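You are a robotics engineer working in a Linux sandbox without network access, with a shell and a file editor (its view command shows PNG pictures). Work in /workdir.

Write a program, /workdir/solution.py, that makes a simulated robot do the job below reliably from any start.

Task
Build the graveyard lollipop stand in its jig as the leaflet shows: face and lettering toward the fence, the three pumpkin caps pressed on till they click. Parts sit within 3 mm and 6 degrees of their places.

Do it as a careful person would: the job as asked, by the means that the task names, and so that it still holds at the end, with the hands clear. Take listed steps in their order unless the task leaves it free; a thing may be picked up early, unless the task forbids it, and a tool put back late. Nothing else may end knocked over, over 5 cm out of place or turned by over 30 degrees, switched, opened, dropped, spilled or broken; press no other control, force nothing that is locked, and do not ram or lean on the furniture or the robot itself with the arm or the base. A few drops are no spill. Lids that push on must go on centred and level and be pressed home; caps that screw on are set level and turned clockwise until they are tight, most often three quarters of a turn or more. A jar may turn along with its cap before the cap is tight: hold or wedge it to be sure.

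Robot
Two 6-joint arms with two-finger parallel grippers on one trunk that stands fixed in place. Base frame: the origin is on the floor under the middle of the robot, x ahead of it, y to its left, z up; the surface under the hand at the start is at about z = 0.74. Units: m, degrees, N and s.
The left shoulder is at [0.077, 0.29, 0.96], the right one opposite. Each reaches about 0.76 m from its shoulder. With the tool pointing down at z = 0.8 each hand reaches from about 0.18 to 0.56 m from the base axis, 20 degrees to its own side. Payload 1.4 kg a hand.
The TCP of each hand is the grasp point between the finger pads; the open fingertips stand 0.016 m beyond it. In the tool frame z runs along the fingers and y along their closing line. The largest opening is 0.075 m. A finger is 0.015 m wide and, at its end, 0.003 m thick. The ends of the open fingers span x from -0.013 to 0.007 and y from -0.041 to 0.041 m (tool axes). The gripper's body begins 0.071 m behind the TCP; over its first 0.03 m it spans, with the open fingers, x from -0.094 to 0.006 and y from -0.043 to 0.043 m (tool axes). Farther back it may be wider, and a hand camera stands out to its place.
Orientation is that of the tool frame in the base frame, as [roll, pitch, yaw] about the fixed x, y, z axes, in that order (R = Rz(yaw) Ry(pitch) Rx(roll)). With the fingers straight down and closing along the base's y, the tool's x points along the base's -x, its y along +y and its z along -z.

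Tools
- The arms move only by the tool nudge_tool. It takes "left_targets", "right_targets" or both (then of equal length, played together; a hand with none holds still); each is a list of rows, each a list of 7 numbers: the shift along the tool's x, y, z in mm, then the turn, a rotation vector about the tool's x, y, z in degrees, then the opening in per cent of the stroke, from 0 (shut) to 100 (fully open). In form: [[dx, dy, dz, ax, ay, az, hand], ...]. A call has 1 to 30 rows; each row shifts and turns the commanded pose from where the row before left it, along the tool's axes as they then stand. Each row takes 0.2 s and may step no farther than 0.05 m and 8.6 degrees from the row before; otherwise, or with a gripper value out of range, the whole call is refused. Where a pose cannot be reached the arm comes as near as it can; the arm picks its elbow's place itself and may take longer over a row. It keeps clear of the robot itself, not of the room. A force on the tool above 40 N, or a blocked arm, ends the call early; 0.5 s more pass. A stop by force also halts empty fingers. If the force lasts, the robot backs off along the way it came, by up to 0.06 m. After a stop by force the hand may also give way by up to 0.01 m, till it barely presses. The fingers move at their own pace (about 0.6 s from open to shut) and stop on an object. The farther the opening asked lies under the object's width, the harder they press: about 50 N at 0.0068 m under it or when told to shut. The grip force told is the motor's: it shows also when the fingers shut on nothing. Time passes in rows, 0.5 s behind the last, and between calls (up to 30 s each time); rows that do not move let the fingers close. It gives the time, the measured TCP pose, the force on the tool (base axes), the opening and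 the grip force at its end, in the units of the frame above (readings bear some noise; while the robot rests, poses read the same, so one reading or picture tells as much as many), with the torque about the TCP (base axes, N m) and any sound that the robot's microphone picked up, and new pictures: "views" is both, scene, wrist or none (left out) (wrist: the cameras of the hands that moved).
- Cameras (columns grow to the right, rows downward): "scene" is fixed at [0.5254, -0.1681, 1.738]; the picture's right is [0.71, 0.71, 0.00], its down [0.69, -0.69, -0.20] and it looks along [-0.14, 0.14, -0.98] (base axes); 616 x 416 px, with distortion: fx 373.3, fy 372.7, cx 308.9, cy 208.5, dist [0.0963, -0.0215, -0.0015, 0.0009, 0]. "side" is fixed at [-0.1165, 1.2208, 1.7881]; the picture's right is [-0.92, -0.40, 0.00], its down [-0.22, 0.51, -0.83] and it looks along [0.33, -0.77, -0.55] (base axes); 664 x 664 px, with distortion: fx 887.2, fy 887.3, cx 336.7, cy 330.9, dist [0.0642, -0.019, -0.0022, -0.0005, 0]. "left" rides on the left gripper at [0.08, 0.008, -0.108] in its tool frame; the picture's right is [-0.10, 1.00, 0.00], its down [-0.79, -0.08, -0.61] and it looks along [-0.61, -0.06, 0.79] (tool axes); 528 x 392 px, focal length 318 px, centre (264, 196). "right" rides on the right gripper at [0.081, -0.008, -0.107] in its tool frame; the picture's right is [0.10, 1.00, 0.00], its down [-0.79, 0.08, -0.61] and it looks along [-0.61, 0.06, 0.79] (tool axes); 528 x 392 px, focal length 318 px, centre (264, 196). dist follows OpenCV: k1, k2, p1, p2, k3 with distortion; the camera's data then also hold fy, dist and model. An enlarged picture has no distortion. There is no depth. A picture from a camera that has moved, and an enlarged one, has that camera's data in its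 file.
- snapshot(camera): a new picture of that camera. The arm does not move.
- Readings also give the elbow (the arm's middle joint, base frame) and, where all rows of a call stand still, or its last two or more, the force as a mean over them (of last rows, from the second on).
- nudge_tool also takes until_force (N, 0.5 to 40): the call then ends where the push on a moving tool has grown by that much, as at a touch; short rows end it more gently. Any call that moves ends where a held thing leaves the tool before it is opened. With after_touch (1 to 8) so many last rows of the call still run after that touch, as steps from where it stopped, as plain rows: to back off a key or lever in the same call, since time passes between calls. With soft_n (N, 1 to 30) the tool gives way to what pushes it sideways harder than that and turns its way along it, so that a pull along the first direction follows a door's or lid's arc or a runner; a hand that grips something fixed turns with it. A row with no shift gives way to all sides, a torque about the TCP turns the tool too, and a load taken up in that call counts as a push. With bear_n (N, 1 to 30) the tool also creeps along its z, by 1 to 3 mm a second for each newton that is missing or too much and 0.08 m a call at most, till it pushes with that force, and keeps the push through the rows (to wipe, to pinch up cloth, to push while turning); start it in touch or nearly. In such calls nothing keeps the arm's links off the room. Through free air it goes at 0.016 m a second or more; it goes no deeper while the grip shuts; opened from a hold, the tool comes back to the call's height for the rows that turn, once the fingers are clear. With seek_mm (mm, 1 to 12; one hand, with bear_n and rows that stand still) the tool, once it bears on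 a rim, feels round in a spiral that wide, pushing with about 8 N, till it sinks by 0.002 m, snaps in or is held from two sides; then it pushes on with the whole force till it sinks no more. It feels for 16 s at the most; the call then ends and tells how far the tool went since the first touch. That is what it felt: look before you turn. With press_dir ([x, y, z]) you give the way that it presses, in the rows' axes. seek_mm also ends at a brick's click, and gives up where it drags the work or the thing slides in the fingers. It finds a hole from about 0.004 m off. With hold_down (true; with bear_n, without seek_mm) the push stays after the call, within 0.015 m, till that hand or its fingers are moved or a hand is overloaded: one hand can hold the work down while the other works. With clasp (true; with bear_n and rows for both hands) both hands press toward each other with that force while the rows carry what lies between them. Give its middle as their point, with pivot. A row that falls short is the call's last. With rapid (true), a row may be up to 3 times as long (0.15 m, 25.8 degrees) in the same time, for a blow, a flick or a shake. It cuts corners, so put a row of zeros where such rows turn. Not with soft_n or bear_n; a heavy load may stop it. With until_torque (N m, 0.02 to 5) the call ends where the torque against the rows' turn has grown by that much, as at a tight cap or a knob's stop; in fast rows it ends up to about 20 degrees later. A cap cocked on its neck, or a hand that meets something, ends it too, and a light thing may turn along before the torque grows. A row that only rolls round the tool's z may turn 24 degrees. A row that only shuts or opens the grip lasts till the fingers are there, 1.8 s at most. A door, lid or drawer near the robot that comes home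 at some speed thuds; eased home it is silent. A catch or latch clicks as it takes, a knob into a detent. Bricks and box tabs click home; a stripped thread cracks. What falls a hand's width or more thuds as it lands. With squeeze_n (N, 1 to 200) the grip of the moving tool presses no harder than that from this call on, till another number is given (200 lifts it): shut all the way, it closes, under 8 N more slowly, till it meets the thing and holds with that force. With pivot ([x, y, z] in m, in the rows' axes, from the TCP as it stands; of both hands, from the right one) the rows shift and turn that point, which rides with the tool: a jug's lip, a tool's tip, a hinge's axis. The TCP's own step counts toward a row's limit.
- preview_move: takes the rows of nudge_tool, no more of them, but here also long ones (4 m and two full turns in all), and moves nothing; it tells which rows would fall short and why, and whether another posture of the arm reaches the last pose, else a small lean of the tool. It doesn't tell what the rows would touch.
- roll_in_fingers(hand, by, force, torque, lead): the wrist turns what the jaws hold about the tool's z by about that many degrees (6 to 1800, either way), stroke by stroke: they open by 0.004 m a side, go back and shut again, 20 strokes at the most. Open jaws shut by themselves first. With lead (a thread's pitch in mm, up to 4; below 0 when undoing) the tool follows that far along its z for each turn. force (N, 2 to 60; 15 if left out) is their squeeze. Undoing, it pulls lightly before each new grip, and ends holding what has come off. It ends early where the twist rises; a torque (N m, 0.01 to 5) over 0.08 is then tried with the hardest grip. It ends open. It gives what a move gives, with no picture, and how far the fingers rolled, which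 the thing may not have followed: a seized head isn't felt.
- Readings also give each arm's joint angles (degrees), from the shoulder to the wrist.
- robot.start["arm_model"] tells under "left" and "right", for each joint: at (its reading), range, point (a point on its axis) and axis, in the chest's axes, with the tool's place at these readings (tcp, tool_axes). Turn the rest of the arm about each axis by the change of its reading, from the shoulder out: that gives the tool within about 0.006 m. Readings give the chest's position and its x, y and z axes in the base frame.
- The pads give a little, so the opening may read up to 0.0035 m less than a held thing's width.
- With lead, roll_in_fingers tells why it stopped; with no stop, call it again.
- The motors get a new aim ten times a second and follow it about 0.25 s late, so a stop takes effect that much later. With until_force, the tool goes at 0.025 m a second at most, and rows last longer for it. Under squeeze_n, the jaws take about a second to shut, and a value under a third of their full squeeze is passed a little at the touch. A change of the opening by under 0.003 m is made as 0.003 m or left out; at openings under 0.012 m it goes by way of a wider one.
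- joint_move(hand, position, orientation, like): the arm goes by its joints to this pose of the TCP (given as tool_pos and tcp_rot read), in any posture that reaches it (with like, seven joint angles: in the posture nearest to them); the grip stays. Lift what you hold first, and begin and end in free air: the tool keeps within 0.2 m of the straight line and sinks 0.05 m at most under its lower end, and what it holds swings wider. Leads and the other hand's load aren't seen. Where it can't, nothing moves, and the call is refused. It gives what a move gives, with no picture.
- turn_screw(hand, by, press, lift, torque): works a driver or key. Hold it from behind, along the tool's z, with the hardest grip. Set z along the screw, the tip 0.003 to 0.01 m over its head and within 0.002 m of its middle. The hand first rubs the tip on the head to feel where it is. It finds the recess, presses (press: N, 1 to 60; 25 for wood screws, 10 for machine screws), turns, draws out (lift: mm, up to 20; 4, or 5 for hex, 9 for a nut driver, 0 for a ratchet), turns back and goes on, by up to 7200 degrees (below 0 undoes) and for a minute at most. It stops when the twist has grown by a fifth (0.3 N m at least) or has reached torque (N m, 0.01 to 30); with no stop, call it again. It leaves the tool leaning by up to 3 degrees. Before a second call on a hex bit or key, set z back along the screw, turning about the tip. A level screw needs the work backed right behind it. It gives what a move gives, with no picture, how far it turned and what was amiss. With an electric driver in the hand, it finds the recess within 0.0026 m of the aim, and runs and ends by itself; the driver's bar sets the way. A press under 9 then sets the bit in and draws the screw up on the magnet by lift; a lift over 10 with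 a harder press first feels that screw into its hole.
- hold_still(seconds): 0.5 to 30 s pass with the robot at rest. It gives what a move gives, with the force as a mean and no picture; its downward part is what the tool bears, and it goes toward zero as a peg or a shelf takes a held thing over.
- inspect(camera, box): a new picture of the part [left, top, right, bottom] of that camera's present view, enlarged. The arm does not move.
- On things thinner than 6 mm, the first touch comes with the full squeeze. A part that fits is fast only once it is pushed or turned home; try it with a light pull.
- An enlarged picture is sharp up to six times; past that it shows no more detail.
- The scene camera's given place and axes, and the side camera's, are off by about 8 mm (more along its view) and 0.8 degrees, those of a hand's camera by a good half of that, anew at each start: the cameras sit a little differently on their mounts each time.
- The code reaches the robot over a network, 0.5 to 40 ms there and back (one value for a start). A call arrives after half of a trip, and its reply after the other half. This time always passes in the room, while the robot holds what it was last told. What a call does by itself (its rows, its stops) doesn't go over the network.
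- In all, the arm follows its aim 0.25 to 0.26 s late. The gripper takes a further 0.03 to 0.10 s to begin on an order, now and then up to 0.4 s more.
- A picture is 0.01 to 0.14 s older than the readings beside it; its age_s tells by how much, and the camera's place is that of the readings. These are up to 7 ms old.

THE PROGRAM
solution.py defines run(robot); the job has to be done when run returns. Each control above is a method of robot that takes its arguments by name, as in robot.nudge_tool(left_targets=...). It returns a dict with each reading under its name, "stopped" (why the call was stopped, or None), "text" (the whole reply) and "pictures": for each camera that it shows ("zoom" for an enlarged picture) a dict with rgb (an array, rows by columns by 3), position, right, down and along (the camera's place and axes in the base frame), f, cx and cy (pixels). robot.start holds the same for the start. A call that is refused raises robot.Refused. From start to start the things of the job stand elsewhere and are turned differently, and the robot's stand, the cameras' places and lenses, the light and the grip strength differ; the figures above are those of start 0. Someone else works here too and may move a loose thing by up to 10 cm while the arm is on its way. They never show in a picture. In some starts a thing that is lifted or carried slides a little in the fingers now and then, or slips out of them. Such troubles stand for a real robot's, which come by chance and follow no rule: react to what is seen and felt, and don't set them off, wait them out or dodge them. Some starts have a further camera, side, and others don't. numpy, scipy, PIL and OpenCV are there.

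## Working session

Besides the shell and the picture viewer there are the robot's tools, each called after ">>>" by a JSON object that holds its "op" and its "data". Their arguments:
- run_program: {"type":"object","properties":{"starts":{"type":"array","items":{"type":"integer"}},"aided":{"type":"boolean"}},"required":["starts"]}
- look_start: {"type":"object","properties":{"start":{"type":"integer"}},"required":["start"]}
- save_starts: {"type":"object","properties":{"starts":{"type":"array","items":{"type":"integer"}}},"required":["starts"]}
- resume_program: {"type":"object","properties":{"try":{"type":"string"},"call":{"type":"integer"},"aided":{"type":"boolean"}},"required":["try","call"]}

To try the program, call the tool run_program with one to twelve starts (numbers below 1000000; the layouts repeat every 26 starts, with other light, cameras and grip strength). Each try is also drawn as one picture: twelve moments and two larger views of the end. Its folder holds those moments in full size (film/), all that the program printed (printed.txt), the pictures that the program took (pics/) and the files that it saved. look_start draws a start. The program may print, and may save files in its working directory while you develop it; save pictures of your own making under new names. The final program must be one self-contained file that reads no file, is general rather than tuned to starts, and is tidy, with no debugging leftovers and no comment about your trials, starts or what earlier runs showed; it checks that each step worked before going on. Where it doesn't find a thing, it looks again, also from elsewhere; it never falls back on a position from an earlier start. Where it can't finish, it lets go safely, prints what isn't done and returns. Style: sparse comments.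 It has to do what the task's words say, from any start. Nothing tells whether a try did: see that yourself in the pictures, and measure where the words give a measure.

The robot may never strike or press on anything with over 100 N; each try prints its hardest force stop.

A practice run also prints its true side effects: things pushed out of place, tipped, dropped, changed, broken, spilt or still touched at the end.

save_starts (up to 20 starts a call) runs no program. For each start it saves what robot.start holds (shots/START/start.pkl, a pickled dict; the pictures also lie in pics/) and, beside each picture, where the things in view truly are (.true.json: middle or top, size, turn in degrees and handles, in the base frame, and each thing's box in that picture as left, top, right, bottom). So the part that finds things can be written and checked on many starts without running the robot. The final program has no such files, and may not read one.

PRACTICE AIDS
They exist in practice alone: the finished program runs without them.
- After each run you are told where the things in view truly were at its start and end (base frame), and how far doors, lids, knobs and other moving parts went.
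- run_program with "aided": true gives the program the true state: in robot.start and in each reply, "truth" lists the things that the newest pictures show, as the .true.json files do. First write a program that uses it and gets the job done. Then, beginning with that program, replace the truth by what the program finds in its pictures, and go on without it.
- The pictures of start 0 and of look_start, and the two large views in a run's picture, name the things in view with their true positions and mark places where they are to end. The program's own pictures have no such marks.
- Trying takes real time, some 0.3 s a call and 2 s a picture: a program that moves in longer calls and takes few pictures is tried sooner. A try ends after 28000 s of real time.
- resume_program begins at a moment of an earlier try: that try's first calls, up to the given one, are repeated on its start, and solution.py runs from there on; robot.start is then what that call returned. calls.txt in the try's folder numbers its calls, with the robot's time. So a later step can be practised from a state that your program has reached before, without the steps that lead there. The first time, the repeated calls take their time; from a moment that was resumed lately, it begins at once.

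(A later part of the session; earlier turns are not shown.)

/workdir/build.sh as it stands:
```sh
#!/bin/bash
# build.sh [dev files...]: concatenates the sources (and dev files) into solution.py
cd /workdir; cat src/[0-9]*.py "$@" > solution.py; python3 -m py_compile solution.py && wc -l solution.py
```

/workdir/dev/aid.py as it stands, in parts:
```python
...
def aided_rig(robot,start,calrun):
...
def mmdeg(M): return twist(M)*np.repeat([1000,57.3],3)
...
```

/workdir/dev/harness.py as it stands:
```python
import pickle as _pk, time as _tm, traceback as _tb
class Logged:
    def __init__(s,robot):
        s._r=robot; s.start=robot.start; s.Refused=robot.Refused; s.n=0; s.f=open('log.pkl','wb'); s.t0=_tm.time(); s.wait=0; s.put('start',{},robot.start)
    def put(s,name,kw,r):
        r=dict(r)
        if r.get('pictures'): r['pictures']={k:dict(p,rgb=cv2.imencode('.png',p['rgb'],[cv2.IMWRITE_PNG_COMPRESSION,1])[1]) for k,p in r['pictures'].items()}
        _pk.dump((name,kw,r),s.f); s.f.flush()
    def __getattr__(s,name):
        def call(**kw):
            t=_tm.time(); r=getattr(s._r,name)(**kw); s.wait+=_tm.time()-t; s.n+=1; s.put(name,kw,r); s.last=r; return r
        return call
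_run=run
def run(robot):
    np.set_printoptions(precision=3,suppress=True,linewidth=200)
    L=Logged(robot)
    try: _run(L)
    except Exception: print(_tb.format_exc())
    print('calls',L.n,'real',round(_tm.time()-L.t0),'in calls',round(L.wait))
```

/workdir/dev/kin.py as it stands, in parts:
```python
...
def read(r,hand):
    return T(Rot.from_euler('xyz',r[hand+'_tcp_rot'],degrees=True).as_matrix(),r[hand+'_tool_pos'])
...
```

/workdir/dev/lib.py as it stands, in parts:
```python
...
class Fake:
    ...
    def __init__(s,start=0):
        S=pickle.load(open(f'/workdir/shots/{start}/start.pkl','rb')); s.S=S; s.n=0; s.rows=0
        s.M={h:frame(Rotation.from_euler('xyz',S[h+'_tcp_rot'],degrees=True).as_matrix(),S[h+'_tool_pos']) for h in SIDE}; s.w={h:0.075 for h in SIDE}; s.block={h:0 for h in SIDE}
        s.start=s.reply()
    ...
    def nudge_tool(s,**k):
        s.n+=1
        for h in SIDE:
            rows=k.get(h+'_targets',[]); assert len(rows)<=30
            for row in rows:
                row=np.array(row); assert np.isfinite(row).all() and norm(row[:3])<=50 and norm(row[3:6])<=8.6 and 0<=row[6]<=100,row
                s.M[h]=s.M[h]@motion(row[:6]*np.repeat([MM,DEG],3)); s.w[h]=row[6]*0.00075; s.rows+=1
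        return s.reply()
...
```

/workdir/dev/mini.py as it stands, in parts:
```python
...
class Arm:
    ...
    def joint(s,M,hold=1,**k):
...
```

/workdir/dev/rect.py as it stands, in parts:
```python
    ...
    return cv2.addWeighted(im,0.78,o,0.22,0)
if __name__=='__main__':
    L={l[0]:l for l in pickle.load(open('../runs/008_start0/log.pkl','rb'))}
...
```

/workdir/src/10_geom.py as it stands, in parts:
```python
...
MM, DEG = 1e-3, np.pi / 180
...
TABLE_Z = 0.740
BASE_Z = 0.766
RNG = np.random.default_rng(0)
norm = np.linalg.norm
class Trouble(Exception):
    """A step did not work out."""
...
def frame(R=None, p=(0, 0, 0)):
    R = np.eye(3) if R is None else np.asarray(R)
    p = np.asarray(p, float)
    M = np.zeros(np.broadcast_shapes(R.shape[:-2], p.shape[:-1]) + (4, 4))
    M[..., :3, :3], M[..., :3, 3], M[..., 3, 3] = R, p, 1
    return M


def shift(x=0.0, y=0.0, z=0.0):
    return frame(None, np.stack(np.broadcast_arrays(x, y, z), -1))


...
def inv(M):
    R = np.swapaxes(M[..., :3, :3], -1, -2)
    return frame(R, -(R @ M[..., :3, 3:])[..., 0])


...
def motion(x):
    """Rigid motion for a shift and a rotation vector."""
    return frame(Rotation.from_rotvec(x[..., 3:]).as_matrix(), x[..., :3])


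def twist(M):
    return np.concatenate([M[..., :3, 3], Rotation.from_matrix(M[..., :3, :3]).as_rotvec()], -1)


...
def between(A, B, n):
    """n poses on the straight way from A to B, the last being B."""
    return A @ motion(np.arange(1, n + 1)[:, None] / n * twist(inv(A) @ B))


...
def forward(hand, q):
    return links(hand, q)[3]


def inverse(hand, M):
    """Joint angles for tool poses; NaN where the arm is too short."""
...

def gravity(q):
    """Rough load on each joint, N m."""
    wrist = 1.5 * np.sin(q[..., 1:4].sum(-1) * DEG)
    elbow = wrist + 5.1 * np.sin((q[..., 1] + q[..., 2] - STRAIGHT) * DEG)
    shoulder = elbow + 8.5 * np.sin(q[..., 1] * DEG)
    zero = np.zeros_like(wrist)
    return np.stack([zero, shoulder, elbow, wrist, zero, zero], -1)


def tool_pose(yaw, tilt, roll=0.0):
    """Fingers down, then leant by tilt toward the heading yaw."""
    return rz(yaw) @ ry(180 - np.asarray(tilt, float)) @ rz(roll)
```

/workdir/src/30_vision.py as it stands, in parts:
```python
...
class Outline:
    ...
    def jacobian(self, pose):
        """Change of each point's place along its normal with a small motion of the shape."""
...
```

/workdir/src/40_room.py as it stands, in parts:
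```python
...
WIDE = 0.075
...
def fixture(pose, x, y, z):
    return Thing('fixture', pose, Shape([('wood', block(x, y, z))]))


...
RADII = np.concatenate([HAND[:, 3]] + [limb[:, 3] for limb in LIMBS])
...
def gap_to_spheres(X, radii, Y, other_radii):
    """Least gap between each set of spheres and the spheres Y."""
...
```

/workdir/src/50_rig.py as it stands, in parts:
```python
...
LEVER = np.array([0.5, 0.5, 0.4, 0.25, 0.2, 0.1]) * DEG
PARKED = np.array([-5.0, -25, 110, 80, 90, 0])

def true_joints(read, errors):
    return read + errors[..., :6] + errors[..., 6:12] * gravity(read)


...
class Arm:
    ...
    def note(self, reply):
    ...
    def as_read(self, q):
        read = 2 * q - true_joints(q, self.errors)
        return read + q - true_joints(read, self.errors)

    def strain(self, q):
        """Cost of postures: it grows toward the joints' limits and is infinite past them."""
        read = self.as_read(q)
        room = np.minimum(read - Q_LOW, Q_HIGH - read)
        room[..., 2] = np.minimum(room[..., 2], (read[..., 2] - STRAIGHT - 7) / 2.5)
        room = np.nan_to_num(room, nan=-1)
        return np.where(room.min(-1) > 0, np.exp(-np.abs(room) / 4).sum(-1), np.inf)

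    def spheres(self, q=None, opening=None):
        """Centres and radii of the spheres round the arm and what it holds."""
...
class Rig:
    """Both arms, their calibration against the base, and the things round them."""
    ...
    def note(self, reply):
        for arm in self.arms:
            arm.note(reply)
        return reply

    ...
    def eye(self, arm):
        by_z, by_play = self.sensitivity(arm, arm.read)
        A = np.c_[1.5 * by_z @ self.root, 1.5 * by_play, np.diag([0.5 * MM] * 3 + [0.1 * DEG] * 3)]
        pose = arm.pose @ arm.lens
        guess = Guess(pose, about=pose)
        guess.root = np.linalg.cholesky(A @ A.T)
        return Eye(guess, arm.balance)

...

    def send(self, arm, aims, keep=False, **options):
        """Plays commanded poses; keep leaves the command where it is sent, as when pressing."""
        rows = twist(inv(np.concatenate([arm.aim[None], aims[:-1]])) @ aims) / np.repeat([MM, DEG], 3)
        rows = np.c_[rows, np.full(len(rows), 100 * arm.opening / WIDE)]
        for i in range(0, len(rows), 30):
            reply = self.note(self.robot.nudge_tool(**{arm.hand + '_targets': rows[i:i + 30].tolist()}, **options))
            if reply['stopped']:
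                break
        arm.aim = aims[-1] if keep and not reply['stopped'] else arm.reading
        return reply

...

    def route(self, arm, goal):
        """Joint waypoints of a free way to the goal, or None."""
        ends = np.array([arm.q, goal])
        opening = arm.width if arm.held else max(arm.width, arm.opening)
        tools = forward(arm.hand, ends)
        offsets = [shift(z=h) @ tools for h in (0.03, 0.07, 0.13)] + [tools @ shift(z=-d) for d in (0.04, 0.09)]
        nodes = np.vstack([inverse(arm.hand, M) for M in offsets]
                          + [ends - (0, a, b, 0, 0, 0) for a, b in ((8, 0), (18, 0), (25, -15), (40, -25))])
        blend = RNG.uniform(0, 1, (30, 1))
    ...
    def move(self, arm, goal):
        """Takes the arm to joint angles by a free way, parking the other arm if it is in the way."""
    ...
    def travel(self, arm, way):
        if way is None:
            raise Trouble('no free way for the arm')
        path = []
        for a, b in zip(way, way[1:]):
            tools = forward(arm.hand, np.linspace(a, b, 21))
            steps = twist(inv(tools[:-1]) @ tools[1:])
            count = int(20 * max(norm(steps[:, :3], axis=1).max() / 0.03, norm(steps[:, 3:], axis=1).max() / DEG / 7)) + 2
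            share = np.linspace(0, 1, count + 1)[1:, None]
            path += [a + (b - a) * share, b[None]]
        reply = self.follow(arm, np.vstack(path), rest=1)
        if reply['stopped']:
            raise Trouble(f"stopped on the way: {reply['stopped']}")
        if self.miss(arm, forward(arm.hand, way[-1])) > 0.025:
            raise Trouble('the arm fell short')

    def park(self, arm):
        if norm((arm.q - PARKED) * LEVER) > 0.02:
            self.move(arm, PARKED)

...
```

```bash
cd /workdir/dev && cat > lag.py <<'E'
from lib import *
def load(run):
    f=open(f'/workdir/runs/{run}/log.pkl','rb'); L=[]
    while True:
        try: L.append(pickle.load(f))
        except EOFError: return L
def reading(r,h): return frame(Rotation.from_euler('xyz',r[h+'_tcp_rot'],degrees=True).as_matrix(),r[h+'_tool_pos'])
if __name__=='__main__':
  L=load(sys.argv[1]); h=sys.argv[2]; C=reading(L[0][2],h); pq=inverse(h,C); pc=pq
  for n,(name,kw,r) in enumerate(L):
    if h+'_targets' in kw:
        for row in kw[h+'_targets']: C=C@motion(np.array(row[:6])*np.repeat([MM,DEG],3))
        q=inverse(h,reading(r,h)); c=inverse(h,C)
        f=lambda v:' '.join(f'{x:6.2f}' for x in v)
        print(f'{n:3d} {len(kw[h+"_targets"]):2d} dc',f(np.clip(c-pc,-9,9)),'| dq',f(np.clip(q-pq,-9,9)),'| lag',f(c-q)); pq,pc=q,c
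E
python3 lag.py 013_start0 right
```

```text
  2 12 dc  -9.00  -9.00   9.00   7.83   0.34  -9.00 | dq  -9.00  -9.00   9.00   7.49   0.49  -9.00 | lag   0.03   0.06  -0.14   0.35  -0.15  -0.24
  3  3 dc   0.00   0.00   0.00   0.00   0.00   0.00 | dq   0.00   0.00   0.00   0.00   0.00   0.00 | lag   0.03   0.06  -0.14   0.35  -0.15  -0.24
  4 17 dc   9.00   9.00   9.00  -9.00   9.00   9.00 | dq   9.00   9.00   9.00  -9.00   9.00   9.00 | lag   0.02   0.26   0.10  -0.00   0.21  -0.01
  8 20 dc   0.77  -9.00   9.00  -9.00  -3.50  -9.00 | dq   0.84  -9.00   9.00  -9.00  -3.06  -9.00 | lag  -0.05  -0.03   0.01  -0.03  -0.22  -0.45
  9  3 dc  -0.02  -0.26  -0.08  -0.04  -0.35  -0.27 | dq   0.08  -0.29   0.08  -0.09  -0.31  -0.60 | lag  -0.15   0.00  -0.15   0.02  -0.26  -0.13
 13  3 dc   0.00   0.00   0.00   0.00   0.00   0.00 | dq  -0.00  -0.06  -0.02   0.18  -0.02   0.01 | lag  -0.15   0.06  -0.14  -0.16  -0.24  -0.14
 14  3 dc   0.28   0.37  -0.46   0.15   0.42   1.07 | dq   0.21   0.31  -0.37   0.07   0.23   1.02 | lag  -0.09   0.12  -0.23  -0.08  -0.06  -0.09
 15  5 dc  -1.36   9.00  -2.15  -8.87  -0.69  -1.09 | dq  -1.44   9.00  -2.12  -8.84  -0.67  -0.99 | lag  -0.01   0.05  -0.25  -0.11  -0.08  -0.20
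 16  4 dc  -0.56   5.03  -1.47  -3.81  -0.42  -0.62 | dq  -0.50   4.87  -1.75  -3.20  -0.41  -0.40 | lag  -0.07   0.21   0.04  -0.72  -0.09  -0.41
 17  3 dc  -0.07   0.20   0.30  -0.66  -0.02  -0.22 | dq  -0.09   0.13   0.06  -0.74   0.03  -0.59 | lag  -0.05   0.28   0.27  -0.64  -0.14  -0.05
 18  3 dc   0.02   0.07   0.24   0.08  -0.05   0.37 | dq  -0.00   0.18   0.31  -0.26  -0.01   0.41 | lag  -0.03   0.17   0.20  -0.30  -0.18  -0.09
 19  3 dc   0.00   0.00   0.00   0.00   0.00   0.00 | dq  -0.07   0.01   0.14  -0.37  -0.12  -0.08 | lag   0.05   0.16   0.06   0.07  -0.06  -0.01
 21  6 dc  -0.08  -6.39  -1.15   7.37  -0.12  -0.09 | dq  -0.01  -6.01  -1.00   7.50  -0.04  -0.04 | lag  -0.02  -0.23  -0.10  -0.06  -0.15  -0.06
 25 30 dc   9.00   9.00  -9.00   9.00   9.00   9.00 | dq   9.00   9.00  -9.00   9.00   9.00   9.00 | lag   0.09   0.33  -0.56   0.33   0.30   0.41
 26  2 dc   0.00   0.00   0.00   0.00   0.00  -0.00 | dq   0.03  -0.01  -0.03   0.05   0.02   0.03 | lag   0.06   0.34  -0.53   0.28   0.29   0.38
 27  4 dc   0.02   2.22   1.18  -2.90   0.15   0.56 | dq  -0.16   2.13   0.94  -2.88   0.02   0.57 | lag   0.24   0.43  -0.29   0.25   0.42   0.36
 28  3 dc   0.18   0.09   0.26  -0.04   0.13  -0.01 | dq   0.34   0.69  -0.67   0.83   0.60   0.40 | lag   0.09  -0.17   0.63  -0.62  -0.05  -0.05
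 29  3 dc  -0.15  -0.60   0.92  -0.87  -0.46  -0.41 | dq  -0.11  -0.58   1.36  -1.48  -0.19  -0.54 | lag   0.05  -0.19   0.20  -0.01  -0.33   0.08
 37  3 dc  -0.10   0.13  -1.45   1.42  -0.43   0.23 | dq  -0.03   0.05  -1.33   1.47  -0.29   0.13 | lag  -0.03  -0.11   0.08  -0.06  -0.46   0.18
 38  3 dc  -0.08   0.08  -0.12  -0.05  -0.13   0.11 | dq  -0.04  -0.01   0.41  -0.58  -0.25   0.04 | lag  -0.06  -0.03  -0.45   0.47  -0.33   0.26
 39  3 dc  -0.03   0.09  -0.53   0.53   0.12   0.07 | dq  -0.07   0.02  -0.26   0.31  -0.09  -0.03 | lag  -0.02   0.05  -0.72   0.70  -0.12   0.36
 40  3 dc   0.04   0.07  -0.27   0.23   0.22   0.11 | dq   0.01   0.32  -1.56   1.41   0.21   0.39 | lag   0.01  -0.20   0.56  -0.48  -0.11   0.07
 47  3 dc   0.10  -0.39   1.76  -1.72   0.62  -0.05 | dq   0.11  -0.04   1.61  -1.46   0.50   0.15 | lag   0.01  -0.55   0.71  -0.75   0.01  -0.12
 48  3 dc  -0.01  -0.37   0.18  -0.28   0.12  -0.20 | dq   0.01  -0.23   0.69  -0.83   0.23  -0.14 | lag  -0.01  -0.69   0.19  -0.20  -0.09  -0.18
 49  3 dc  -0.02  -0.14  -0.52   0.55  -0.11  -0.06 | dq  -0.03  -0.28  -0.39   0.55  -0.15  -0.16 | lag   0.01  -0.55   0.07  -0.20  -0.05  -0.08
 50  3 dc   0.02   0.14  -0.13   0.00   0.04   0.10 | dq  -0.01  -0.01  -0.06   0.06  -0.00  -0.01 | lag   0.04  -0.40   0.00  -0.26   0.00   0.02
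 57  3 dc  -0.13   0.58  -1.34   1.32  -0.45   0.38 | dq  -0.10   0.04  -0.66   0.31  -0.43   0.09 | lag   0.01   0.14  -0.67   0.75  -0.02   0.32
 58  3 dc  -0.02   0.55  -0.68   1.01  -0.03   0.30 | dq   0.04   0.23  -0.75   1.21   0.18   0.40 | lag  -0.06   0.45  -0.61   0.55  -0.23   0.22
 59  3 dc  -0.06   0.31   0.08  -0.20  -0.20  -0.10 | dq  -0.15   0.38  -0.25   0.26  -0.55  -0.05 | lag   0.03   0.39  -0.27   0.10   0.11   0.16
 60  3 dc   0.08  -0.06   0.32  -0.45   0.34  -0.06 | dq   0.12   0.16  -0.03  -0.04   0.64   0.15 | lag  -0.01   0.16   0.08  -0.32  -0.19  -0.05
 67  4 dc  -0.12   0.56  -0.82   0.69  -0.66   0.09 | dq  -0.07   0.70  -0.98   0.74  -0.46   0.12 | lag  -0.05   0.02   0.25  -0.37  -0.38  -0.08
 68  3 dc  -0.05   0.02   0.33  -0.37  -0.20  -0.03 | dq  -0.07   0.01   0.26  -0.32  -0.40  -0.08 | lag  -0.03   0.02   0.31  -0.42  -0.19  -0.02
 69  4 dc   0.02   0.17   0.22  -0.38   0.20   0.05 | dq  -0.03   0.03   0.22  -0.44  -0.07  -0.02 | lag   0.02   0.16   0.30  -0.36   0.08   0.05
 70  4 dc   0.05   0.30   0.15  -0.26   0.27   0.07 | dq  -0.01   0.11   0.53  -0.70   0.27  -0.02 | lag   0.07   0.35  -0.07   0.08   0.07   0.14
 71  4 dc   0.06   0.44  -0.15  -0.04  -0.01   0.10 | dq   0.07   0.42  -0.20  -0.03   0.06   0.13 | lag   0.06   0.38  -0.02   0.07   0.00   0.11
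 72  4 dc  -0.01   0.28   0.27  -0.48  -0.07  -0.03 | dq   0.02   0.28   0.14  -0.41   0.01   0.02 | lag   0.04   0.37   0.12  -0.00  -0.07   0.06
 73  4 dc  -0.03   0.26   0.34  -0.54  -0.07  -0.05 | dq  -0.04   0.42   0.19  -0.45   0.04  -0.04 | lag   0.05   0.21   0.27  -0.09  -0.18   0.05
 74  3 dc   0.01   0.02   0.27  -0.40  -0.11  -0.01 | dq   0.05   0.01  -0.01   0.01   0.02   0.05 | lag   0.01   0.22   0.55  -0.50  -0.32   0.00
 75  4 dc  -0.03   0.10   0.34  -0.56  -0.14  -0.05 | dq   0.02   0.26  -0.02  -0.23   0.01   0.02 | lag  -0.04   0.07   0.90  -0.83  -0.46  -0.07
 76  3 dc   0.00   0.09   0.06  -0.15   0.00   0.00 | dq  -0.01   0.01  -0.04   0.03  -0.00  -0.01 | lag  -0.03   0.15   1.01  -1.01  -0.46  -0.06
 77  3 dc   0.00   0.19   0.11  -0.30   0.00   0.00 | dq  -0.01  -0.00   0.05  -0.05  -0.00  -0.01 | lag  -0.02   0.34   1.07  -1.26  -0.46  -0.05
 84  8 dc   0.16  -2.46  -0.39   2.31   0.32  -0.37 | dq  -0.00  -1.65   0.63   0.43  -0.24  -0.26 | lag   0.14  -0.46   0.05   0.62   0.11  -0.16
 91  3 dc   0.09  -1.22   0.71  -0.42   0.52  -0.45 | dq   0.07  -1.05   0.40   0.31   0.27  -0.32 | lag   0.17  -0.63   0.36  -0.11   0.35  -0.29
 92  3 dc   0.03  -0.18   0.35  -0.76   0.24  -0.13 | dq   0.06  -0.35   0.76  -0.90   0.42  -0.06 | lag   0.13  -0.46  -0.05   0.03   0.17  -0.36
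 93  3 dc  -0.04   0.17  -0.41   0.14  -0.17  -0.06 | dq  -0.03  -0.04  -0.20   0.07  -0.04  -0.09 | lag   0.12  -0.25  -0.27   0.10   0.04  -0.33
 94  3 dc  -0.01   0.21  -0.21   0.07  -0.13   0.03 | dq   0.05   0.04  -0.09   0.06   0.02   0.05 | lag   0.06  -0.08  -0.39   0.10  -0.11  -0.35
 95  5 dc  -0.06   0.41   0.11  -0.48  -0.16  -0.02 | dq  -0.09  -0.03   0.50  -0.99  -0.32  -0.37 | lag   0.09   0.36  -0.77   0.61   0.05   0.01
 96  3 dc  -0.00   0.08   0.08  -0.16  -0.00  -0.00 | dq   0.02   0.07  -0.09  -0.02   0.12   0.08 | lag   0.07   0.38  -0.61   0.46  -0.07  -0.07
 97  3 dc  -0.00   0.08   0.08  -0.16  -0.00  -0.00 | dq  -0.02  -0.00   0.10  -0.18  -0.10  -0.05 | lag   0.10   0.46  -0.63   0.48   0.03  -0.02
 98  3 dc  -0.00   0.08   0.08  -0.16  -0.00  -0.00 | dq  -0.01   0.18  -0.09  -0.10  -0.00  -0.01 | lag   0.10   0.36  -0.47   0.42   0.03  -0.01
 99  3 dc  -0.00   0.09   0.07  -0.16  -0.00  -0.00 | dq   0.02   0.07   0.06  -0.23   0.04   0.05 | lag   0.08   0.38  -0.45   0.49  -0.01  -0.06
100  3 dc  -0.00   0.09   0.07  -0.16  -0.00  -0.00 | dq  -0.04   0.37  -0.41   0.40  -0.04  -0.03 | lag   0.12   0.09   0.03  -0.07   0.04  -0.03
101  3 dc  -0.00   0.09   0.07  -0.16  -0.00  -0.00 | dq   0.00   0.02   0.02  -0.03   0.00   0.00 | lag   0.12   0.16   0.09  -0.20   0.04  -0.03
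102  3 dc  -0.00   0.09   0.07  -0.16  -0.00  -0.00 | dq   0.03   0.01   0.07  -0.16   0.07  -0.01 | lag   0.09   0.24   0.08  -0.19  -0.03  -0.02
109  5 dc  -0.11  -0.22  -2.08   2.97  -0.07   0.13 | dq  -0.12   0.17  -1.28   2.03   0.01  -0.02 | lag   0.11  -0.15  -0.72   0.74  -0.11   0.12
110  3 dc   0.04   0.24   0.02  -0.02  -0.01   0.47 | dq   0.08   0.42  -1.60   1.33   0.00   0.28 | lag   0.07  -0.33   0.89  -0.60  -0.12   0.31
111  3 dc  -0.03  -0.15   1.57  -1.33  -0.01   0.19 | dq   0.14  -0.42   2.30  -1.86   0.01   0.27 | lag  -0.10  -0.07   0.16  -0.07  -0.13   0.23
112  3 dc  -0.18   0.24  -0.69   0.51  -0.01  -0.08 | dq  -0.26   0.10  -0.05   0.06  -0.03   0.08 | lag  -0.03   0.07  -0.48   0.38  -0.12   0.07
113  2 dc   0.00   0.00   0.00   0.00   0.00   0.00 | dq  -0.05  -0.58   5.87  -7.99  -0.36  -1.42 | lag   0.03   0.65  -6.35   8.38   0.24   1.48
120  3 dc   0.00   0.00   0.00   0.00   0.00   0.00 | dq  -0.86   0.88   0.04  -1.04  -0.38   0.42 | lag   0.89  -0.23  -6.39   9.42   0.62   1.06
121  6 dc   1.43  -7.13   6.72   1.27   0.81   2.61 | dq   1.05  -5.19   8.06  -3.47  -0.05   2.39 | lag   1.26  -2.17  -7.72  14.16   1.47   1.28
```

```bash
cd /workdir && cat > dev/e7.py <<'E'
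def run(robot):
    rig=Rig(robot); L,R=rig.arms
    rig.things.append(fixture(np.eye(4), (170, 1000), (-700, 700), (700, 890)))
    def play(arm,qs): return rig.send(arm,forward(arm.hand,np.array(qs)),keep=True)
    def go(arm,q):
        a=inverse(arm.hand,arm.aim); play(arm,np.linspace(a,q,29)[1:])
    go(L,PARKED); go(R,PARKED)
    out=[]
    for arm,pose in ((R,shift(.45,-.05,.93)@tool_pose(30,35,10)),(R,shift(.35,-.25,.93)@tool_pose(0,5,60)),(R,shift(.55,0.03,.92)@tool_pose(30,55,-20))):
        q0=inverse(arm.hand,pose); go(arm,q0); print('pose',q0)
        def err(M): return np.r_[(arm.reading[:3,3]-M[:3,3])*1000, arm.read-inverse(arm.hand,M)]
        for mode in ('plain','hold','zero','dither','dither2','above','slowabove'):
            E=[]
            for t in range(8):
                M=shift(*RNG.uniform(-2.5,2.5,3)*MM)@pose; q=inverse(arm.hand,M)
                if mode in('plain','hold','zero'): play(arm,[q]*3)
                if mode=='hold': rig.note(robot.hold_still(seconds=3))
                if mode=='zero': play(arm,[q]*15)
                d=np.array([.2,.5,-.7,.7,.5,.5])
                if mode=='dither': play(arm,[q+d*a*(-1)**k for k,a in enumerate(np.linspace(2,0,12))]+[q])
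                if mode=='dither2': play(arm,[q+d*a*(-1)**(k//2) for k,a in enumerate(np.linspace(1.6,0,24))]+[q])
                if mode=='above': play(arm,[inverse(arm.hand,shift(z=h*MM)@M) for h in (6,12,12,8,4,0,0,0)])
                if mode=='slowabove': play(arm,[inverse(arm.hand,shift(z=h*MM)@M) for h in (6,12,12,10,8,7,6,5,4,3,2,1,0,0,0)])
                E.append(err(M))
            E=np.array(E); out.append((mode,E)); print(f'{mode:10s} mean',E.mean(0).round(2),'sd',E.std(0).round(2))
    _pk.dump(out,open('e7.pkl','wb'))
E
./build.sh dev/e7.py dev/harness.py
```

```text
1500 solution.py
```

>>> {"op": "run_program", "data": {"starts": [0]}}

```text
start 0: the program ran to its end; ended at 619 s after 221 calls; force stops 0; side effects: none; picture: runs/014_start0/film.png
truly, at the start (base frame, m): pegged tree half middle [0.513, -0.289, 0.816], turned -101.0 degrees; forked tree half middle [0.579, -0.302, 0.817], turned -101.0 degrees; round gravestone middle [0.368, -0.301, 0.782], turned -101.0 degrees; cross gravestone middle [0.436, -0.315, 0.788], turned -101.0 degrees; pointed gravestone middle [0.383, -0.223, 0.786], turned -101.0 degrees; plywood ghost middle [0.452, -0.236, 0.796], turned -101.0 degrees; fence post middle [0.65, 0.058, 0.768], turned 169.0 degrees; fence post middle [0.199, 0.049, 0.768], turned -145.0 degrees; fence post middle [0.6, 0.112, 0.768], turned 70.0 degrees; fence rail middle [0.33, -0.042, 0.756], turned -118.0 degrees; yellow ball lollipop middle [0.2, 0.219, 0.748], turned -161.0 degrees; purple ball lollipop middle [0.625, -0.036, 0.748], turned 20.0 degrees; red ball lollipop middle [0.361, 0.11, 0.748], turned -96.0 degrees; pumpkin cap middle [0.404, 0.293, 0.771], turned -95.0 degrees;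 pumpkin cap middle [0.468, 0.288, 0.771], turned -95.0 degrees; pumpkin cap middle [0.533, 0.282, 0.771], turned -95.0 degrees
truly, at the end (base frame, m): pegged tree half middle [0.513, -0.289, 0.816], turned -101.0 degrees; forked tree half middle [0.579, -0.302, 0.817], turned -101.0 degrees; round gravestone middle [0.368, -0.301, 0.782], turned -101.0 degrees; cross gravestone middle [0.436, -0.315, 0.788], turned -101.0 degrees; pointed gravestone middle [0.383, -0.223, 0.786], turned -101.0 degrees; plywood ghost middle [0.452, -0.236, 0.796], turned -101.0 degrees; fence post middle [0.65, 0.058, 0.768], turned 169.0 degrees; fence post middle [0.199, 0.049, 0.768], turned -145.0 degrees; fence post middle [0.6, 0.112, 0.768], turned 70.0 degrees; fence rail middle [0.33, -0.042, 0.756], turned -118.0 degrees; yellow ball lollipop middle [0.2, 0.219, 0.748], turned -161.0 degrees; purple ball lollipop middle [0.625, -0.036, 0.748], turned 20.0 degrees; red ball lollipop middle [0.361, 0.11, 0.748], turned -96.0 degrees; pumpkin cap middle [0.404, 0.293, 0.771], turned -95.0 degrees; pumpkin cap middle [0.468, 0.288, 0.771], turned -95.0 degrees; pumpkin cap middle [0.533, 0.282, 0.771], turned -95.0 degrees
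.37 0.86 0.09 0.15 0.19 0.16 0.11 0.12]
zero       mean [ 0.18 -0.05 -1.53  0.02  0.34 -0.25  0.23  0.1  -0.  ] sd [0.72 0.75 1.05 0.13 0.17 0.16 0.11 0.14 0.14]
dither     mean [-0.24 -0.75 -0.36 -0.07 -0.04  0.1   0.03 -0.02 -0.02] sd [0.33 0.33 0.35 0.06 0.16 0.24 0.21 0.17 0.06]
dither2    mean [-0.37 -1.13  0.48 -0.09 -0.2   0.15  0.08 -0.   -0.08] sd [0.45 0.18 0.48 0.03 0.06 0.14 0.15 0.09 0.07]
above      mean [-0.07 -1.25  2.56 -0.04 -0.38 -0.02  0.27  0.24  0.04] sd [0.38 0.38 0.6  0.08 0.08 0.1  0.08 0.1  0.1 ]
slowabove  mean [-1.41 -1.46  2.13  0.02 -0.58  0.34  0.17  0.24  0.03] sd [0.79 0.53 0.7  0.09 0.21 0.22 0.1  0.11 0.13]
pose [  2.29    5.27  110.245  59.49   90.2    62.282]
plain      mean [-2.67 -2.16  0.29 -0.28 -0.56  0.52  0.07  0.16 -0.43] sd [1.   0.72 0.91 0.14 0.19 0.26 0.14 0.04 0.16]
hold       mean [-2.98 -2.15 -0.81 -0.28 -0.41  0.61  0.03  0.17 -0.33] sd [0.63 0.48 0.76 0.1  0.19 0.16 0.11 0.03 0.13]
zero       mean [-2.99 -1.88  0.16 -0.23 -0.64  0.63  0.02  0.17 -0.33] sd [0.52 0.44 0.93 0.09 0.21 0.2  0.13 0.04 0.16]
dither     mean [-3.18 -1.71 -0.41 -0.32 -0.59  0.75 -0.07 -0.07 -0.36] sd [0.2  0.16 0.15 0.05 0.06 0.08 0.05 0.07 0.1 ]
dither2    mean [-2.85 -1.15 -0.58 -0.22 -0.53  0.72 -0.12 -0.05 -0.23] sd [0.37 0.29 0.3  0.05 0.05 0.12 0.12 0.11 0.12]
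above      mean [-2.72 -0.75  0.94 -0.2  -0.78  0.66 -0.06 -0.16 -0.28] sd [0.24 0.46 0.42 0.12 0.08 0.09 0.1  0.09 0.12]
slowabove  mean [-3.03 -1.61  0.39 -0.26 -0.89  0.88 -0.23  0.02 -0.3 ] sd [0.29 0.88 0.27 0.15 0.06 0.1  0.07 0.04 0.13]
pose [ 36.681  37.212  84.619   3.352  95.469 -16.156]
plain      mean [-3.3  -3.94 -1.98 -0.07 -0.83  1.72 -0.7   0.16 -0.03] sd [0.81 0.63 1.65 0.09 0.3  0.27 0.14 0.11 0.09]
hold       mean [-3.51 -3.85 -2.77 -0.06 -0.79  1.84 -0.84  0.12 -0.08] sd [0.49 0.54 1.87 0.08 0.22 0.22 0.16 0.15 0.11]
zero       mean [-3.52 -3.32 -2.1   0.   -0.84  1.86 -0.95  0.19 -0.07] sd [0.62 0.25 2.47 0.06 0.31 0.16 0.17 0.09 0.08]
dither     mean [-3.35 -3.92 -2.08 -0.12 -0.91  1.96 -0.98 -0.08 -0.23] sd [0.15 0.33 0.71 0.03 0.08 0.09 0.1  0.06 0.07]
dither2    mean [-3.27 -4.03 -2.63 -0.1  -0.84  1.97 -1.02  0.02 -0.3 ] sd [0.24 0.14 0.51 0.04 0.05 0.16 0.2  0.14 0.11]
above      mean [-2.35 -4.09  1.67 -0.25 -1.17  1.71 -0.78 -0.32 -0.38] sd [0.4  0.63 0.92 0.09 0.07 0.11 0.16 0.17 0.12]
slowabove  mean [-2.3  -3.77  0.12 -0.16 -1.01  1.85 -1.12 -0.05 -0.24] sd [0.3  0.27 0.67 0.04 0.08 0.14 0.15 0.07 0.06]
calls 221 real 253 in calls 252
```

```bash
cd /workdir && head -12 runs/014_start0/printed.txt | cut -c1-200
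```

```text
pose [31.972 20.933 95.354 28.73  91.131 11.615]
plain      mean [-0.41 -0.07 -0.58  0.04  0.16 -0.21  0.34  0.05 -0.01] sd [0.79 0.66 2.03 0.11 0.3  0.2  0.16 0.11 0.13]
hold       mean [-0.16  0.17 -0.65  0.07  0.18 -0.19  0.23  0.15  0.1 ] sd [0.45 0.37 0.86 0.09 0.15 0.19 0.16 0.11 0.12]
zero       mean [ 0.18 -0.05 -1.53  0.02  0.34 -0.25  0.23  0.1  -0.  ] sd [0.72 0.75 1.05 0.13 0.17 0.16 0.11 0.14 0.14]
dither     mean [-0.24 -0.75 -0.36 -0.07 -0.04  0.1   0.03 -0.02 -0.02] sd [0.33 0.33 0.35 0.06 0.16 0.24 0.21 0.17 0.06]
dither2    mean [-0.37 -1.13  0.48 -0.09 -0.2   0.15  0.08 -0.   -0.08] sd [0.45 0.18 0.48 0.03 0.06 0.14 0.15 0.09 0.07]
above      mean [-0.07 -1.25  2.56 -0.04 -0.38 -0.02  0.27  0.24  0.04] sd [0.38 0.38 0.6  0.08 0.08 0.1  0.08 0.1  0.1 ]
slowabove  mean [-1.41 -1.46  2.13  0.02 -0.58  0.34  0.17  0.24  0.03] sd [0.79 0.53 0.7  0.09 0.21 0.22 0.1  0.11 0.13]
pose [  2.29    5.27  110.245  59.49   90.2    62.282]
plain      mean [-2.67 -2.16  0.29 -0.28 -0.56  0.52  0.07  0.16 -0.43] sd [1.   0.72 0.91 0.14 0.19 0.26 0.14 0.04 0.16]
hold       mean [-2.98 -2.15 -0.81 -0.28 -0.41  0.61  0.03  0.17 -0.33] sd [0.63 0.48 0.76 0.1  0.19 0.16 0.11 0.03 0.13]
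zero       mean [-2.99 -1.88  0.16 -0.23 -0.64  0.63  0.02  0.17 -0.33] sd [0.52 0.44 0.93 0.09 0.21 0.2  0.13 0.04 0.16]
```

```bash
cd /workdir && python3 - <<'E'
import re
s=open('src/50_rig.py').read()
a=s.index("    def send(self"); b=s.index("    def route(self")
s=s[:a]+'''    def send(self, arm, aims, **options):
        """Plays commanded poses."""
        rows = twist(inv(np.concatenate([arm.aim[None], aims[:-1]])) @ aims) / np.repeat([MM, DEG], 3)
        rows = np.c_[rows, np.full(len(rows), 100 * arm.opening / WIDE)]
        for i in range(0, len(rows), 30):
            reply = self.note(self.robot.nudge_tool(**{arm.hand + '_targets': rows[i:i + 30].tolist()}, **options))
            if reply['stopped']:
                arm.aim = arm.reading
                raise Trouble(f"the {arm.hand} arm was stopped: {reply['stopped']}")
        arm.aim = aims[-1]

    def follow(self, arm, path, tremble=0.0, fade=1.8):
        """Follows joint angles. A tremble, which dies away at the end, keeps the joints' friction from biasing them."""
        tail = np.r_[np.arange(fade, 0.1, -0.2), 0, 0]
        sway = np.r_[np.full(len(path), tremble), tail] * (-1) ** np.arange(len(path) + len(tail))
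        path = np.vstack([path] + [path[-1]] * len(tail)) + sway[:, None] * FRICTION
        self.send(arm, forward(arm.hand, arm.as_read(path)))

    def straight(self, arm, pose, step):
        """Joint angles along the straight way from the commanded pose."""
        start = forward(arm.hand, true_joints(inverse(arm.hand, arm.aim), arm.errors))
        start = arm.pose if np.isnan(start).any() else start
        way = twist(inv(start) @ pose)
        count = int(max(norm(way[:3]) / step, norm(way[3:]) / DEG / 4)) + 1
        path = inverse(arm.hand, between(start, pose, count))
        if np.isnan(path).any():
            raise Trouble('out of reach')
        return path

    def line(self, arm, pose, step=0.008, tremble=1.0, fade=1.2):
        self.follow(arm, self.straight(arm, pose, step), tremble, fade)

    def miss(self, arm, pose):
        off = twist(inv(arm.pose) @ pose)
        return norm(off[:3]) + 0.05 * norm(off[3:])

    def settle(self, arm, pose, within=1.0 * MM, tries=3, fade=1.8):
        """Moves to a pose in free air, making up for where the arm comes to rest."""
        for _ in range(tries):
            if self.miss(arm, pose) < within:
                break
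            self.line(arm, pose, fade=fade)
            arm.aim = arm.reading

    def set_opening(self, arm, opening, **options):
        arm.opening = float(np.clip(opening, 0, WIDE))
        self.send(arm, np.array([arm.aim] * 3), **options)

'''+s[b:]
s=s.replace('''        reply = self.follow(arm, np.vstack(path), rest=1)
        if reply['stopped']:
            raise Trouble(f"stopped on the way: {reply['stopped']}")
        if self.miss(arm, forward(arm.hand, way[-1])) > 0.025:
            raise Trouble('the arm fell short')
''','''        self.follow(arm, np.vstack(path))
        arm.aim = arm.reading
        if self.miss(arm, forward(arm.hand, way[-1])) > 0.025:
            raise Trouble('the arm fell short')
''')
s=s.replace("PARKED = ","FRICTION = np.array([0.2, 0.5, -0.7, 0.7, 0.5, 0.5])\nPARKED = ",1)
open('src/50_rig.py','w').write(s)
s=open('src/10_geom.py').read()
s=s.replace("BASE_Z = 0.766","BASE_Z = 0.769")
s=s.replace('''def gravity(q):''','''def jacobian(hand, q):
    """Shift and turn of the tool, in base axes, per radian of each joint."""
    tool = forward(hand, q)
    moved = twist(inv(tool) @ forward(hand, q + 0.01 * np.eye(6))) / (0.01 * DEG)
    return np.c_[moved[:, :3] @ tool[:3, :3].T, moved[:, 3:] @ tool[:3, :3].T].T


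def gravity(q):''')
open('src/10_geom.py','w').write(s)
E
cat > dev/e8.py <<'E'
def run(robot):
    rig,parts=aided_rig(robot,0,'012_start0'); L,R=rig.arms
    for a in rig.arms: rig.park(a)
    out=[]
    rig.set_opening(R,0)
    for tilt,roll in ((0,0),(35,30)):
        tip=shift(0.40,-0.13,0.738)@tool_pose(20,tilt,roll); pose=tip@shift(z=-0.016)
        rig.move(R,inverse('right',shift(z=0.04)@pose)); rig.settle(R,shift(z=0.012)@pose,0.5*MM)
        for d in (0,4,8,14,20,26,14,0):
            try: rig.line(R,shift(z=-d*MM)@pose,0.004)
            except Trouble as e: print(e); break
            r=robot.last; c=inverse('right',R.aim); w=np.r_[r['right_ft_force'],r['right_ft_torque']]; tau=jacobian('right',R.read).T@w
            out.append((c,R.read,w)); print(d,'pos',mmdeg(inv(shift(*pose[:3,3]))@shift(*R.pose[:3,3]))[:3].round(1),'lag',(c-R.read).round(2),'F',w[:3],'tau',tau.round(2))
        rig.line(R,shift(z=0.04)@pose)
    _pk.dump(out,open('e8.pkl','wb')); print(sorted(robot.last))
    rig.set_opening(R,0.02); rig.set_opening(L,0.03)
    for name,a,b in (('facing',tool_pose(90,80,0),tool_pose(-90,80,0)),('V',tool_pose(70,45,0),tool_pose(-70,45,0)),('cross',tool_pose(80,70,60),tool_pose(-80,70,-20))):
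        P=shift(0.38,0,0.97); A=P@a; B=P@b
        if not np.isfinite(R.strain(inverse('right',A))+L.strain(inverse('left',B))): print(name,'unreachable',inverse('right',A),inverse('left',B)); continue
        rig.move(R,inverse('right',A@shift(z=-0.08))); rig.move(L,inverse('left',B@shift(z=-0.08))); rig.settle(R,A@shift(z=-0.02))
        for back in (60,45,35,28,22,17):
            goal=B@shift(z=-back*MM)
            try: rig.line(L,goal,fade=0)
            except Trouble as e: print(e)
            print(name,back,'gap',round(gap_to_spheres(L.spheres()[0][None],RADII,*R.spheres())[0]*1000,1),'miss',round(rig.miss(L,goal)*1000,1),L.force,[l for l in robot.last['text'].split('\n') if ':' not in l[:22]][:3])
        rig.line(L,B@shift(z=-0.08)); rig.line(R,A@shift(z=-0.08))
E
sed -i 's/D=base@inv(shift(\*Y\[.base.\]\[:2,3\],BASE_Z))/D=base@inv(shift(*Y["base"][:2,3],BASE_Z))/' dev/aid.py; grep -n "D=base" dev/aid.py; ./build.sh dev/aid.py dev/e8.py dev/harness.py
```

```text
13:    D=base@inv(shift(*Y["base"][:2,3],BASE_Z))
1555 solution.py
```

>>> {"op": "run_program", "data": {"starts": [0]}}

```text
start 0: the program ran to its end; ended at 184 s after 66 calls; force stops 1, the hardest at 42 N; side effects: none; picture: runs/015_start0/film.png
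truly, at the start (base frame, m): pegged tree half middle [0.513, -0.289, 0.816], turned -101.0 degrees; forked tree half middle [0.579, -0.302, 0.817], turned -101.0 degrees; round gravestone middle [0.368, -0.301, 0.782], turned -101.0 degrees; cross gravestone middle [0.436, -0.315, 0.788], turned -101.0 degrees; pointed gravestone middle [0.383, -0.223, 0.786], turned -101.0 degrees; plywood ghost middle [0.452, -0.236, 0.796], turned -101.0 degrees; fence post middle [0.65, 0.058, 0.768], turned 169.0 degrees; fence post middle [0.199, 0.049, 0.768], turned -145.0 degrees; fence post middle [0.6, 0.112, 0.768], turned 70.0 degrees; fence rail middle [0.33, -0.042, 0.756], turned -118.0 degrees; yellow ball lollipop middle [0.2, 0.219, 0.748], turned -161.0 degrees; purple ball lollipop middle [0.625, -0.036, 0.748], turned 20.0 degrees; red ball lollipop middle [0.361, 0.11, 0.748], turned -96.0 degrees; pumpkin cap middle [0.404, 0.293, 0.771], turned -95.0 degrees; pumpkin cap middle [0.468, 0.288, 0.771], turned -95.0 degrees; pumpkin cap middle [0.533, 0.282, 0.771], turned -95.0 degrees
truly, at the end (base frame, m): pegged tree half middle [0.513, -0.289, 0.816], turned -101.0 degrees; forked tree half middle [0.579, -0.302, 0.817], turned -101.0 degrees; round gravestone middle [0.368, -0.301, 0.782], turned -101.0 degrees; cross gravestone middle [0.436, -0.315, 0.788], turned -101.0 degrees; pointed gravestone middle [0.383, -0.223, 0.786], turned -101.0 degrees; plywood ghost middle [0.452, -0.236, 0.796], turned -101.0 degrees; fence post middle [0.65, 0.058, 0.768], turned 169.0 degrees; fence post middle [0.199, 0.049, 0.768], turned -145.0 degrees; fence post middle [0.6, 0.112, 0.768], turned 70.0 degrees; fence rail middle [0.33, -0.042, 0.756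], turned -118.0 degrees; yellow ball lollipop middle [0.2, 0.219, 0.748], turned -161.0 degrees; purple ball lollipop middle [0.625, -0.036, 0.748], turned 20.0 degrees; red ball lollipop middle [0.361, 0.11, 0.748], turned -96.0 degrees; pumpkin cap middle [0.404, 0.293, 0.771], turned -95.0 degrees; pumpkin cap middle [0.468, 0.288, 0.771], turned -95.0 degrees; pumpkin cap middle [0.533, 0.282, 0.771], turned -95.0 degrees
r the stop); the commanded pose is now the measured one
['chest axes', 'chest position', 'clock', 'left_elbow', 'left_ft_force', 'left_ft_torque', 'left_grasp_force', 'left_grip_width', 'left_joint angles', 'left_tcp_rot', 'left_tool_pos', 'pictures', "right joints allow a turn about the tool's z of", 'right_elbow', 'right_ft_force', 'right_ft_torque', 'right_grasp_force', 'right_grip_width', 'right_joint angles', 'right_tcp_rot', 'right_tool_pos', 'stopped', 'stops so far', 'text']
facing 60 gap 46.0 miss 0.7 [0.4 0.5 0.2] ["left joints allow a turn about the tool's z of: [90.0, -150.0]"]
facing 45 gap 31.8 miss 2.1 [0.8 0.7 0.3] ["left joints allow a turn about the tool's z of: [90.0, -150.0]"]
facing 35 gap 22.2 miss 2.5 [-0.9  0.1  0.3] ["left joints allow a turn about the tool's z of: [90.0, -140.0]"]
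facing 28 gap 14.3 miss 0.8 [ 0.6 -0.5  0.2] ["left joints allow a turn about the tool's z of: [90.0, -140.0]"]
facing 22 gap 8.4 miss 1.7 [ 1.7 -0.7  1. ] ["left joints allow a turn about the tool's z of: [100.0, -140.0]"]
facing 17 gap 4.4 miss 0.8 [-0.5  0.  -0.3] ["left joints allow a turn about the tool's z of: [100.0, -140.0]"]
V 60 gap -7.9 miss 4.5 [-0.6  1.4  1.1] ["left joints allow a turn about the tool's z of: [90.0, -150.0]"]
V 45 gap -12.2 miss 8.6 [-1.4  4.7  1. ] ["left joints allow a turn about the tool's z of: [90.0, -150.0]"]
V 35 gap -12.8 miss 13.3 [-1.6  5.6  2.5] ["left joints allow a turn about the tool's z of: [90.0, -140.0]"]
V 28 gap -13.2 miss 15.1 [-3.   6.8  2.1] ["left joints allow a turn about the tool's z of: [90.0, -140.0]"]
V 22 gap -13.5 miss 16.9 [-1.3  8.8  3.3] ["left joints allow a turn about the tool's z of: [90.0, -140.0]"]
V 17 gap -13.7 miss 18.6 [-1.6  9.6  3.8] ["left joints allow a turn about the tool's z of: [90.0, -140.0]"]
cross 60 gap 38.3 miss 1.6 [0.9 0.3 0. ] ["left joints allow a turn about the tool's z of: [110.0, -130.0]"]
cross 45 gap 24.2 miss 1.5 [-1.5  0.7  0.3] ["left joints allow a turn about the tool's z of: [110.0, -120.0]"]
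cross 35 gap 14.3 miss 2.4 [-0.8  1.  -0.2] ["left joints allow a turn about the tool's z of: [110.0, -120.0]"]
cross 28 gap 6.3 miss 2.0 [-0.4  0.  -1.7] ["left joints allow a turn about the tool's z of: [110.0, -120.0]"]
cross 22 gap 1.3 miss 1.8 [ 0.2  0.4 -0.8] ["left joints allow a turn about the tool's z of: [110.0, -120.0]"]
cross 17 gap 0.9 miss 4.6 [-0.7  0.9  0.1] ["left joints allow a turn about the tool's z of: [110.0, -120.0]"]
calls 66 real 75 in calls 74
```

```bash
cd /workdir && head -18 runs/015_start0/printed.txt | cut -c1-330; cd dev; python3 - <<'E'
from lag import *
L=load('015_start0')
print([r['stops so far'] for n,k,r in L if 'stops so far' in r][:1])
for n,k,r in L:
    if r.get('stopped'): print(r['text'][:700])
E
```

```text
0 pos [-0.5  0.6  1.9] lag [-0.17  0.3  -0.05 -0.22 -0.16 -0.04] F [-0.8  0.5 -0.4] tau [ 0.27  0.23  0.24  0.09 -0.14  0.06]
4 pos [-1.3  0.6  0.4] lag [-0.17  0.4   0.34 -1.11 -0.04 -0.04] F [-0.9 -0.1  2.2] tau [ 0.1  -0.68 -0.1   0.25 -0.02  0.02]
8 pos [-1.4  0.6  0.2] lag [-0.23  0.82  0.56 -1.85 -0.14  0.01] F [-1.1 -0.5  2.8] tau [ 0.03 -0.87 -0.11  0.31  0.06 -0.02]
14 pos [-1.5  0.6 -0.1] lag [-0.18  1.41  0.93 -3.01 -0.03 -0.04] F [-1.2 -0.3  6.8] tau [ 0.08 -2.38 -0.83  0.43 -0.01  0.03]
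20 pos [-1.7  0.6 -0.6] lag [-0.16  2.19  0.93 -3.79  0.07  0.07] F [-1.1 -1.5  8.9] tau [-0.35 -2.96 -0.91  0.72  0.16 -0.02]
26 pos [-1.8  0.6 -0.8] lag [-0.15  2.74  1.39 -5.11  0.09 -0.02] F [-1.6 -1.3 11.5] tau [-0.22 -3.79 -1.15  0.99  0.1   0.01]
14 pos [-1.9  0.8 -0.4] lag [-0.2   1.43  0.81 -2.91  0.07  0.04] F [-1.8 -0.2  6.8] tau [ 0.25 -2.16 -0.52  0.67 -0.15  0.  ]
0 pos [-1.3  0.2  0.4] lag [-0.15  0.02  0.02 -0.3  -0.05  0.19] F [0.4 0.8 0.7] tau [ 0.18 -0.4  -0.39 -0.14 -0.1   0.05]
0 pos [-0.2  0.1  2.9] lag [ 0.15  0.66 -0.09 -0.47  0.41  0.09] F [-1.1 -0.5  3.2] tau [-0.01 -0.87 -0.19 -0.07 -0.04  0.03]
4 pos [-0.4  0.4  2.6] lag [ 0.1   1.53 -0.21 -1.1   0.42  0.09] F [-4.1 -2.3  9. ] tau [-0.11 -2.17  0.03  0.11 -0.07  0.01]
8 pos [-0.4  0.5  2.2] lag [ 0.2   2.37 -0.42 -1.5   0.69  0.2 ] F [-7.3 -3.8 14.1] tau [-0.1  -3.19  0.47  0.36 -0.16  0.01]
14 pos [-0.7  0.8  1.7] lag [ 0.28  3.67 -0.63 -2.39  1.03  0.2 ] F [-11.1  -7.3  22.1] tau [-0.64 -4.94  0.85  0.6  -0.04 -0.07]
20 pos [-0.5  0.7  1.3] lag [ 0.71  4.92 -0.87 -3.18  1.95  0.32] F [-15.  -10.6  29.4] tau [-1.05 -6.52  1.32  0.81 -0.11 -0.11]
the right arm was stopped: stopped in row 2 (right hand): the force on the tool passed its limit at 42 N (the readings are from after the stop); the commanded pose is now the measured one
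['chest axes', 'chest position', 'clock', 'left_elbow', 'left_ft_force', 'left_ft_torque', 'left_grasp_force', 'left_grip_width', 'left_joint angles', 'left_tcp_rot', 'left_tool_pos', 'pictures', "right joints allow a turn about the tool's z of", 'right_elbow', 'right_ft_force', 'right_ft_torque', 'right_grasp_force', 'right_gri
facing 60 gap 46.0 miss 0.7 [0.4 0.5 0.2] ["left joints allow a turn about the tool's z of: [90.0, -150.0]"]
facing 45 gap 31.8 miss 2.1 [0.8 0.7 0.3] ["left joints allow a turn about the tool's z of: [90.0, -150.0]"]
facing 35 gap 22.2 miss 2.5 [-0.9  0.1  0.3] ["left joints allow a turn about the tool's z of: [90.0, -140.0]"]
['1, the hardest at 42 N']
clock: 78.9
left_tool_pos: [0.2314, 0.307, 1.0391]
left_tcp_rot: [-177.3, 16.3, -171.7]
left_ft_force: [0.1, 0.2, 0.1]
left_ft_torque: [0.0, -0.04, 0.01]
left_grip_width: 0.075
left_grasp_force: 0.1
left_joint angles: [-4.8, -25.3, 0.0, 109.8, 79.0, 88.3, 3.4]
left_elbow: [-0.0322, 0.2921, 1.199]
right_tool_pos: [0.3924, -0.134, 0.7545]
right_tcp_rot: [160.2, 30.1, 168.0]
right_ft_force: [0.5, 0.1, 1.7]
right_ft_torque: [-0.02, 0.01, 0.05]
right_grip_width: 0.0
right_grasp_force: 0.0
right_joint angles: [23.0, 27.5, 0.0, 137.7, -20.7, 89.6, 29.7]
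right_elbow: [0.191, -0.2451, 1.1941]
right joints allow a turn about the tool's z of: [90.0, -150.0]
chest position: [-0.0, 0.0001, 0.96]
chest ax
```

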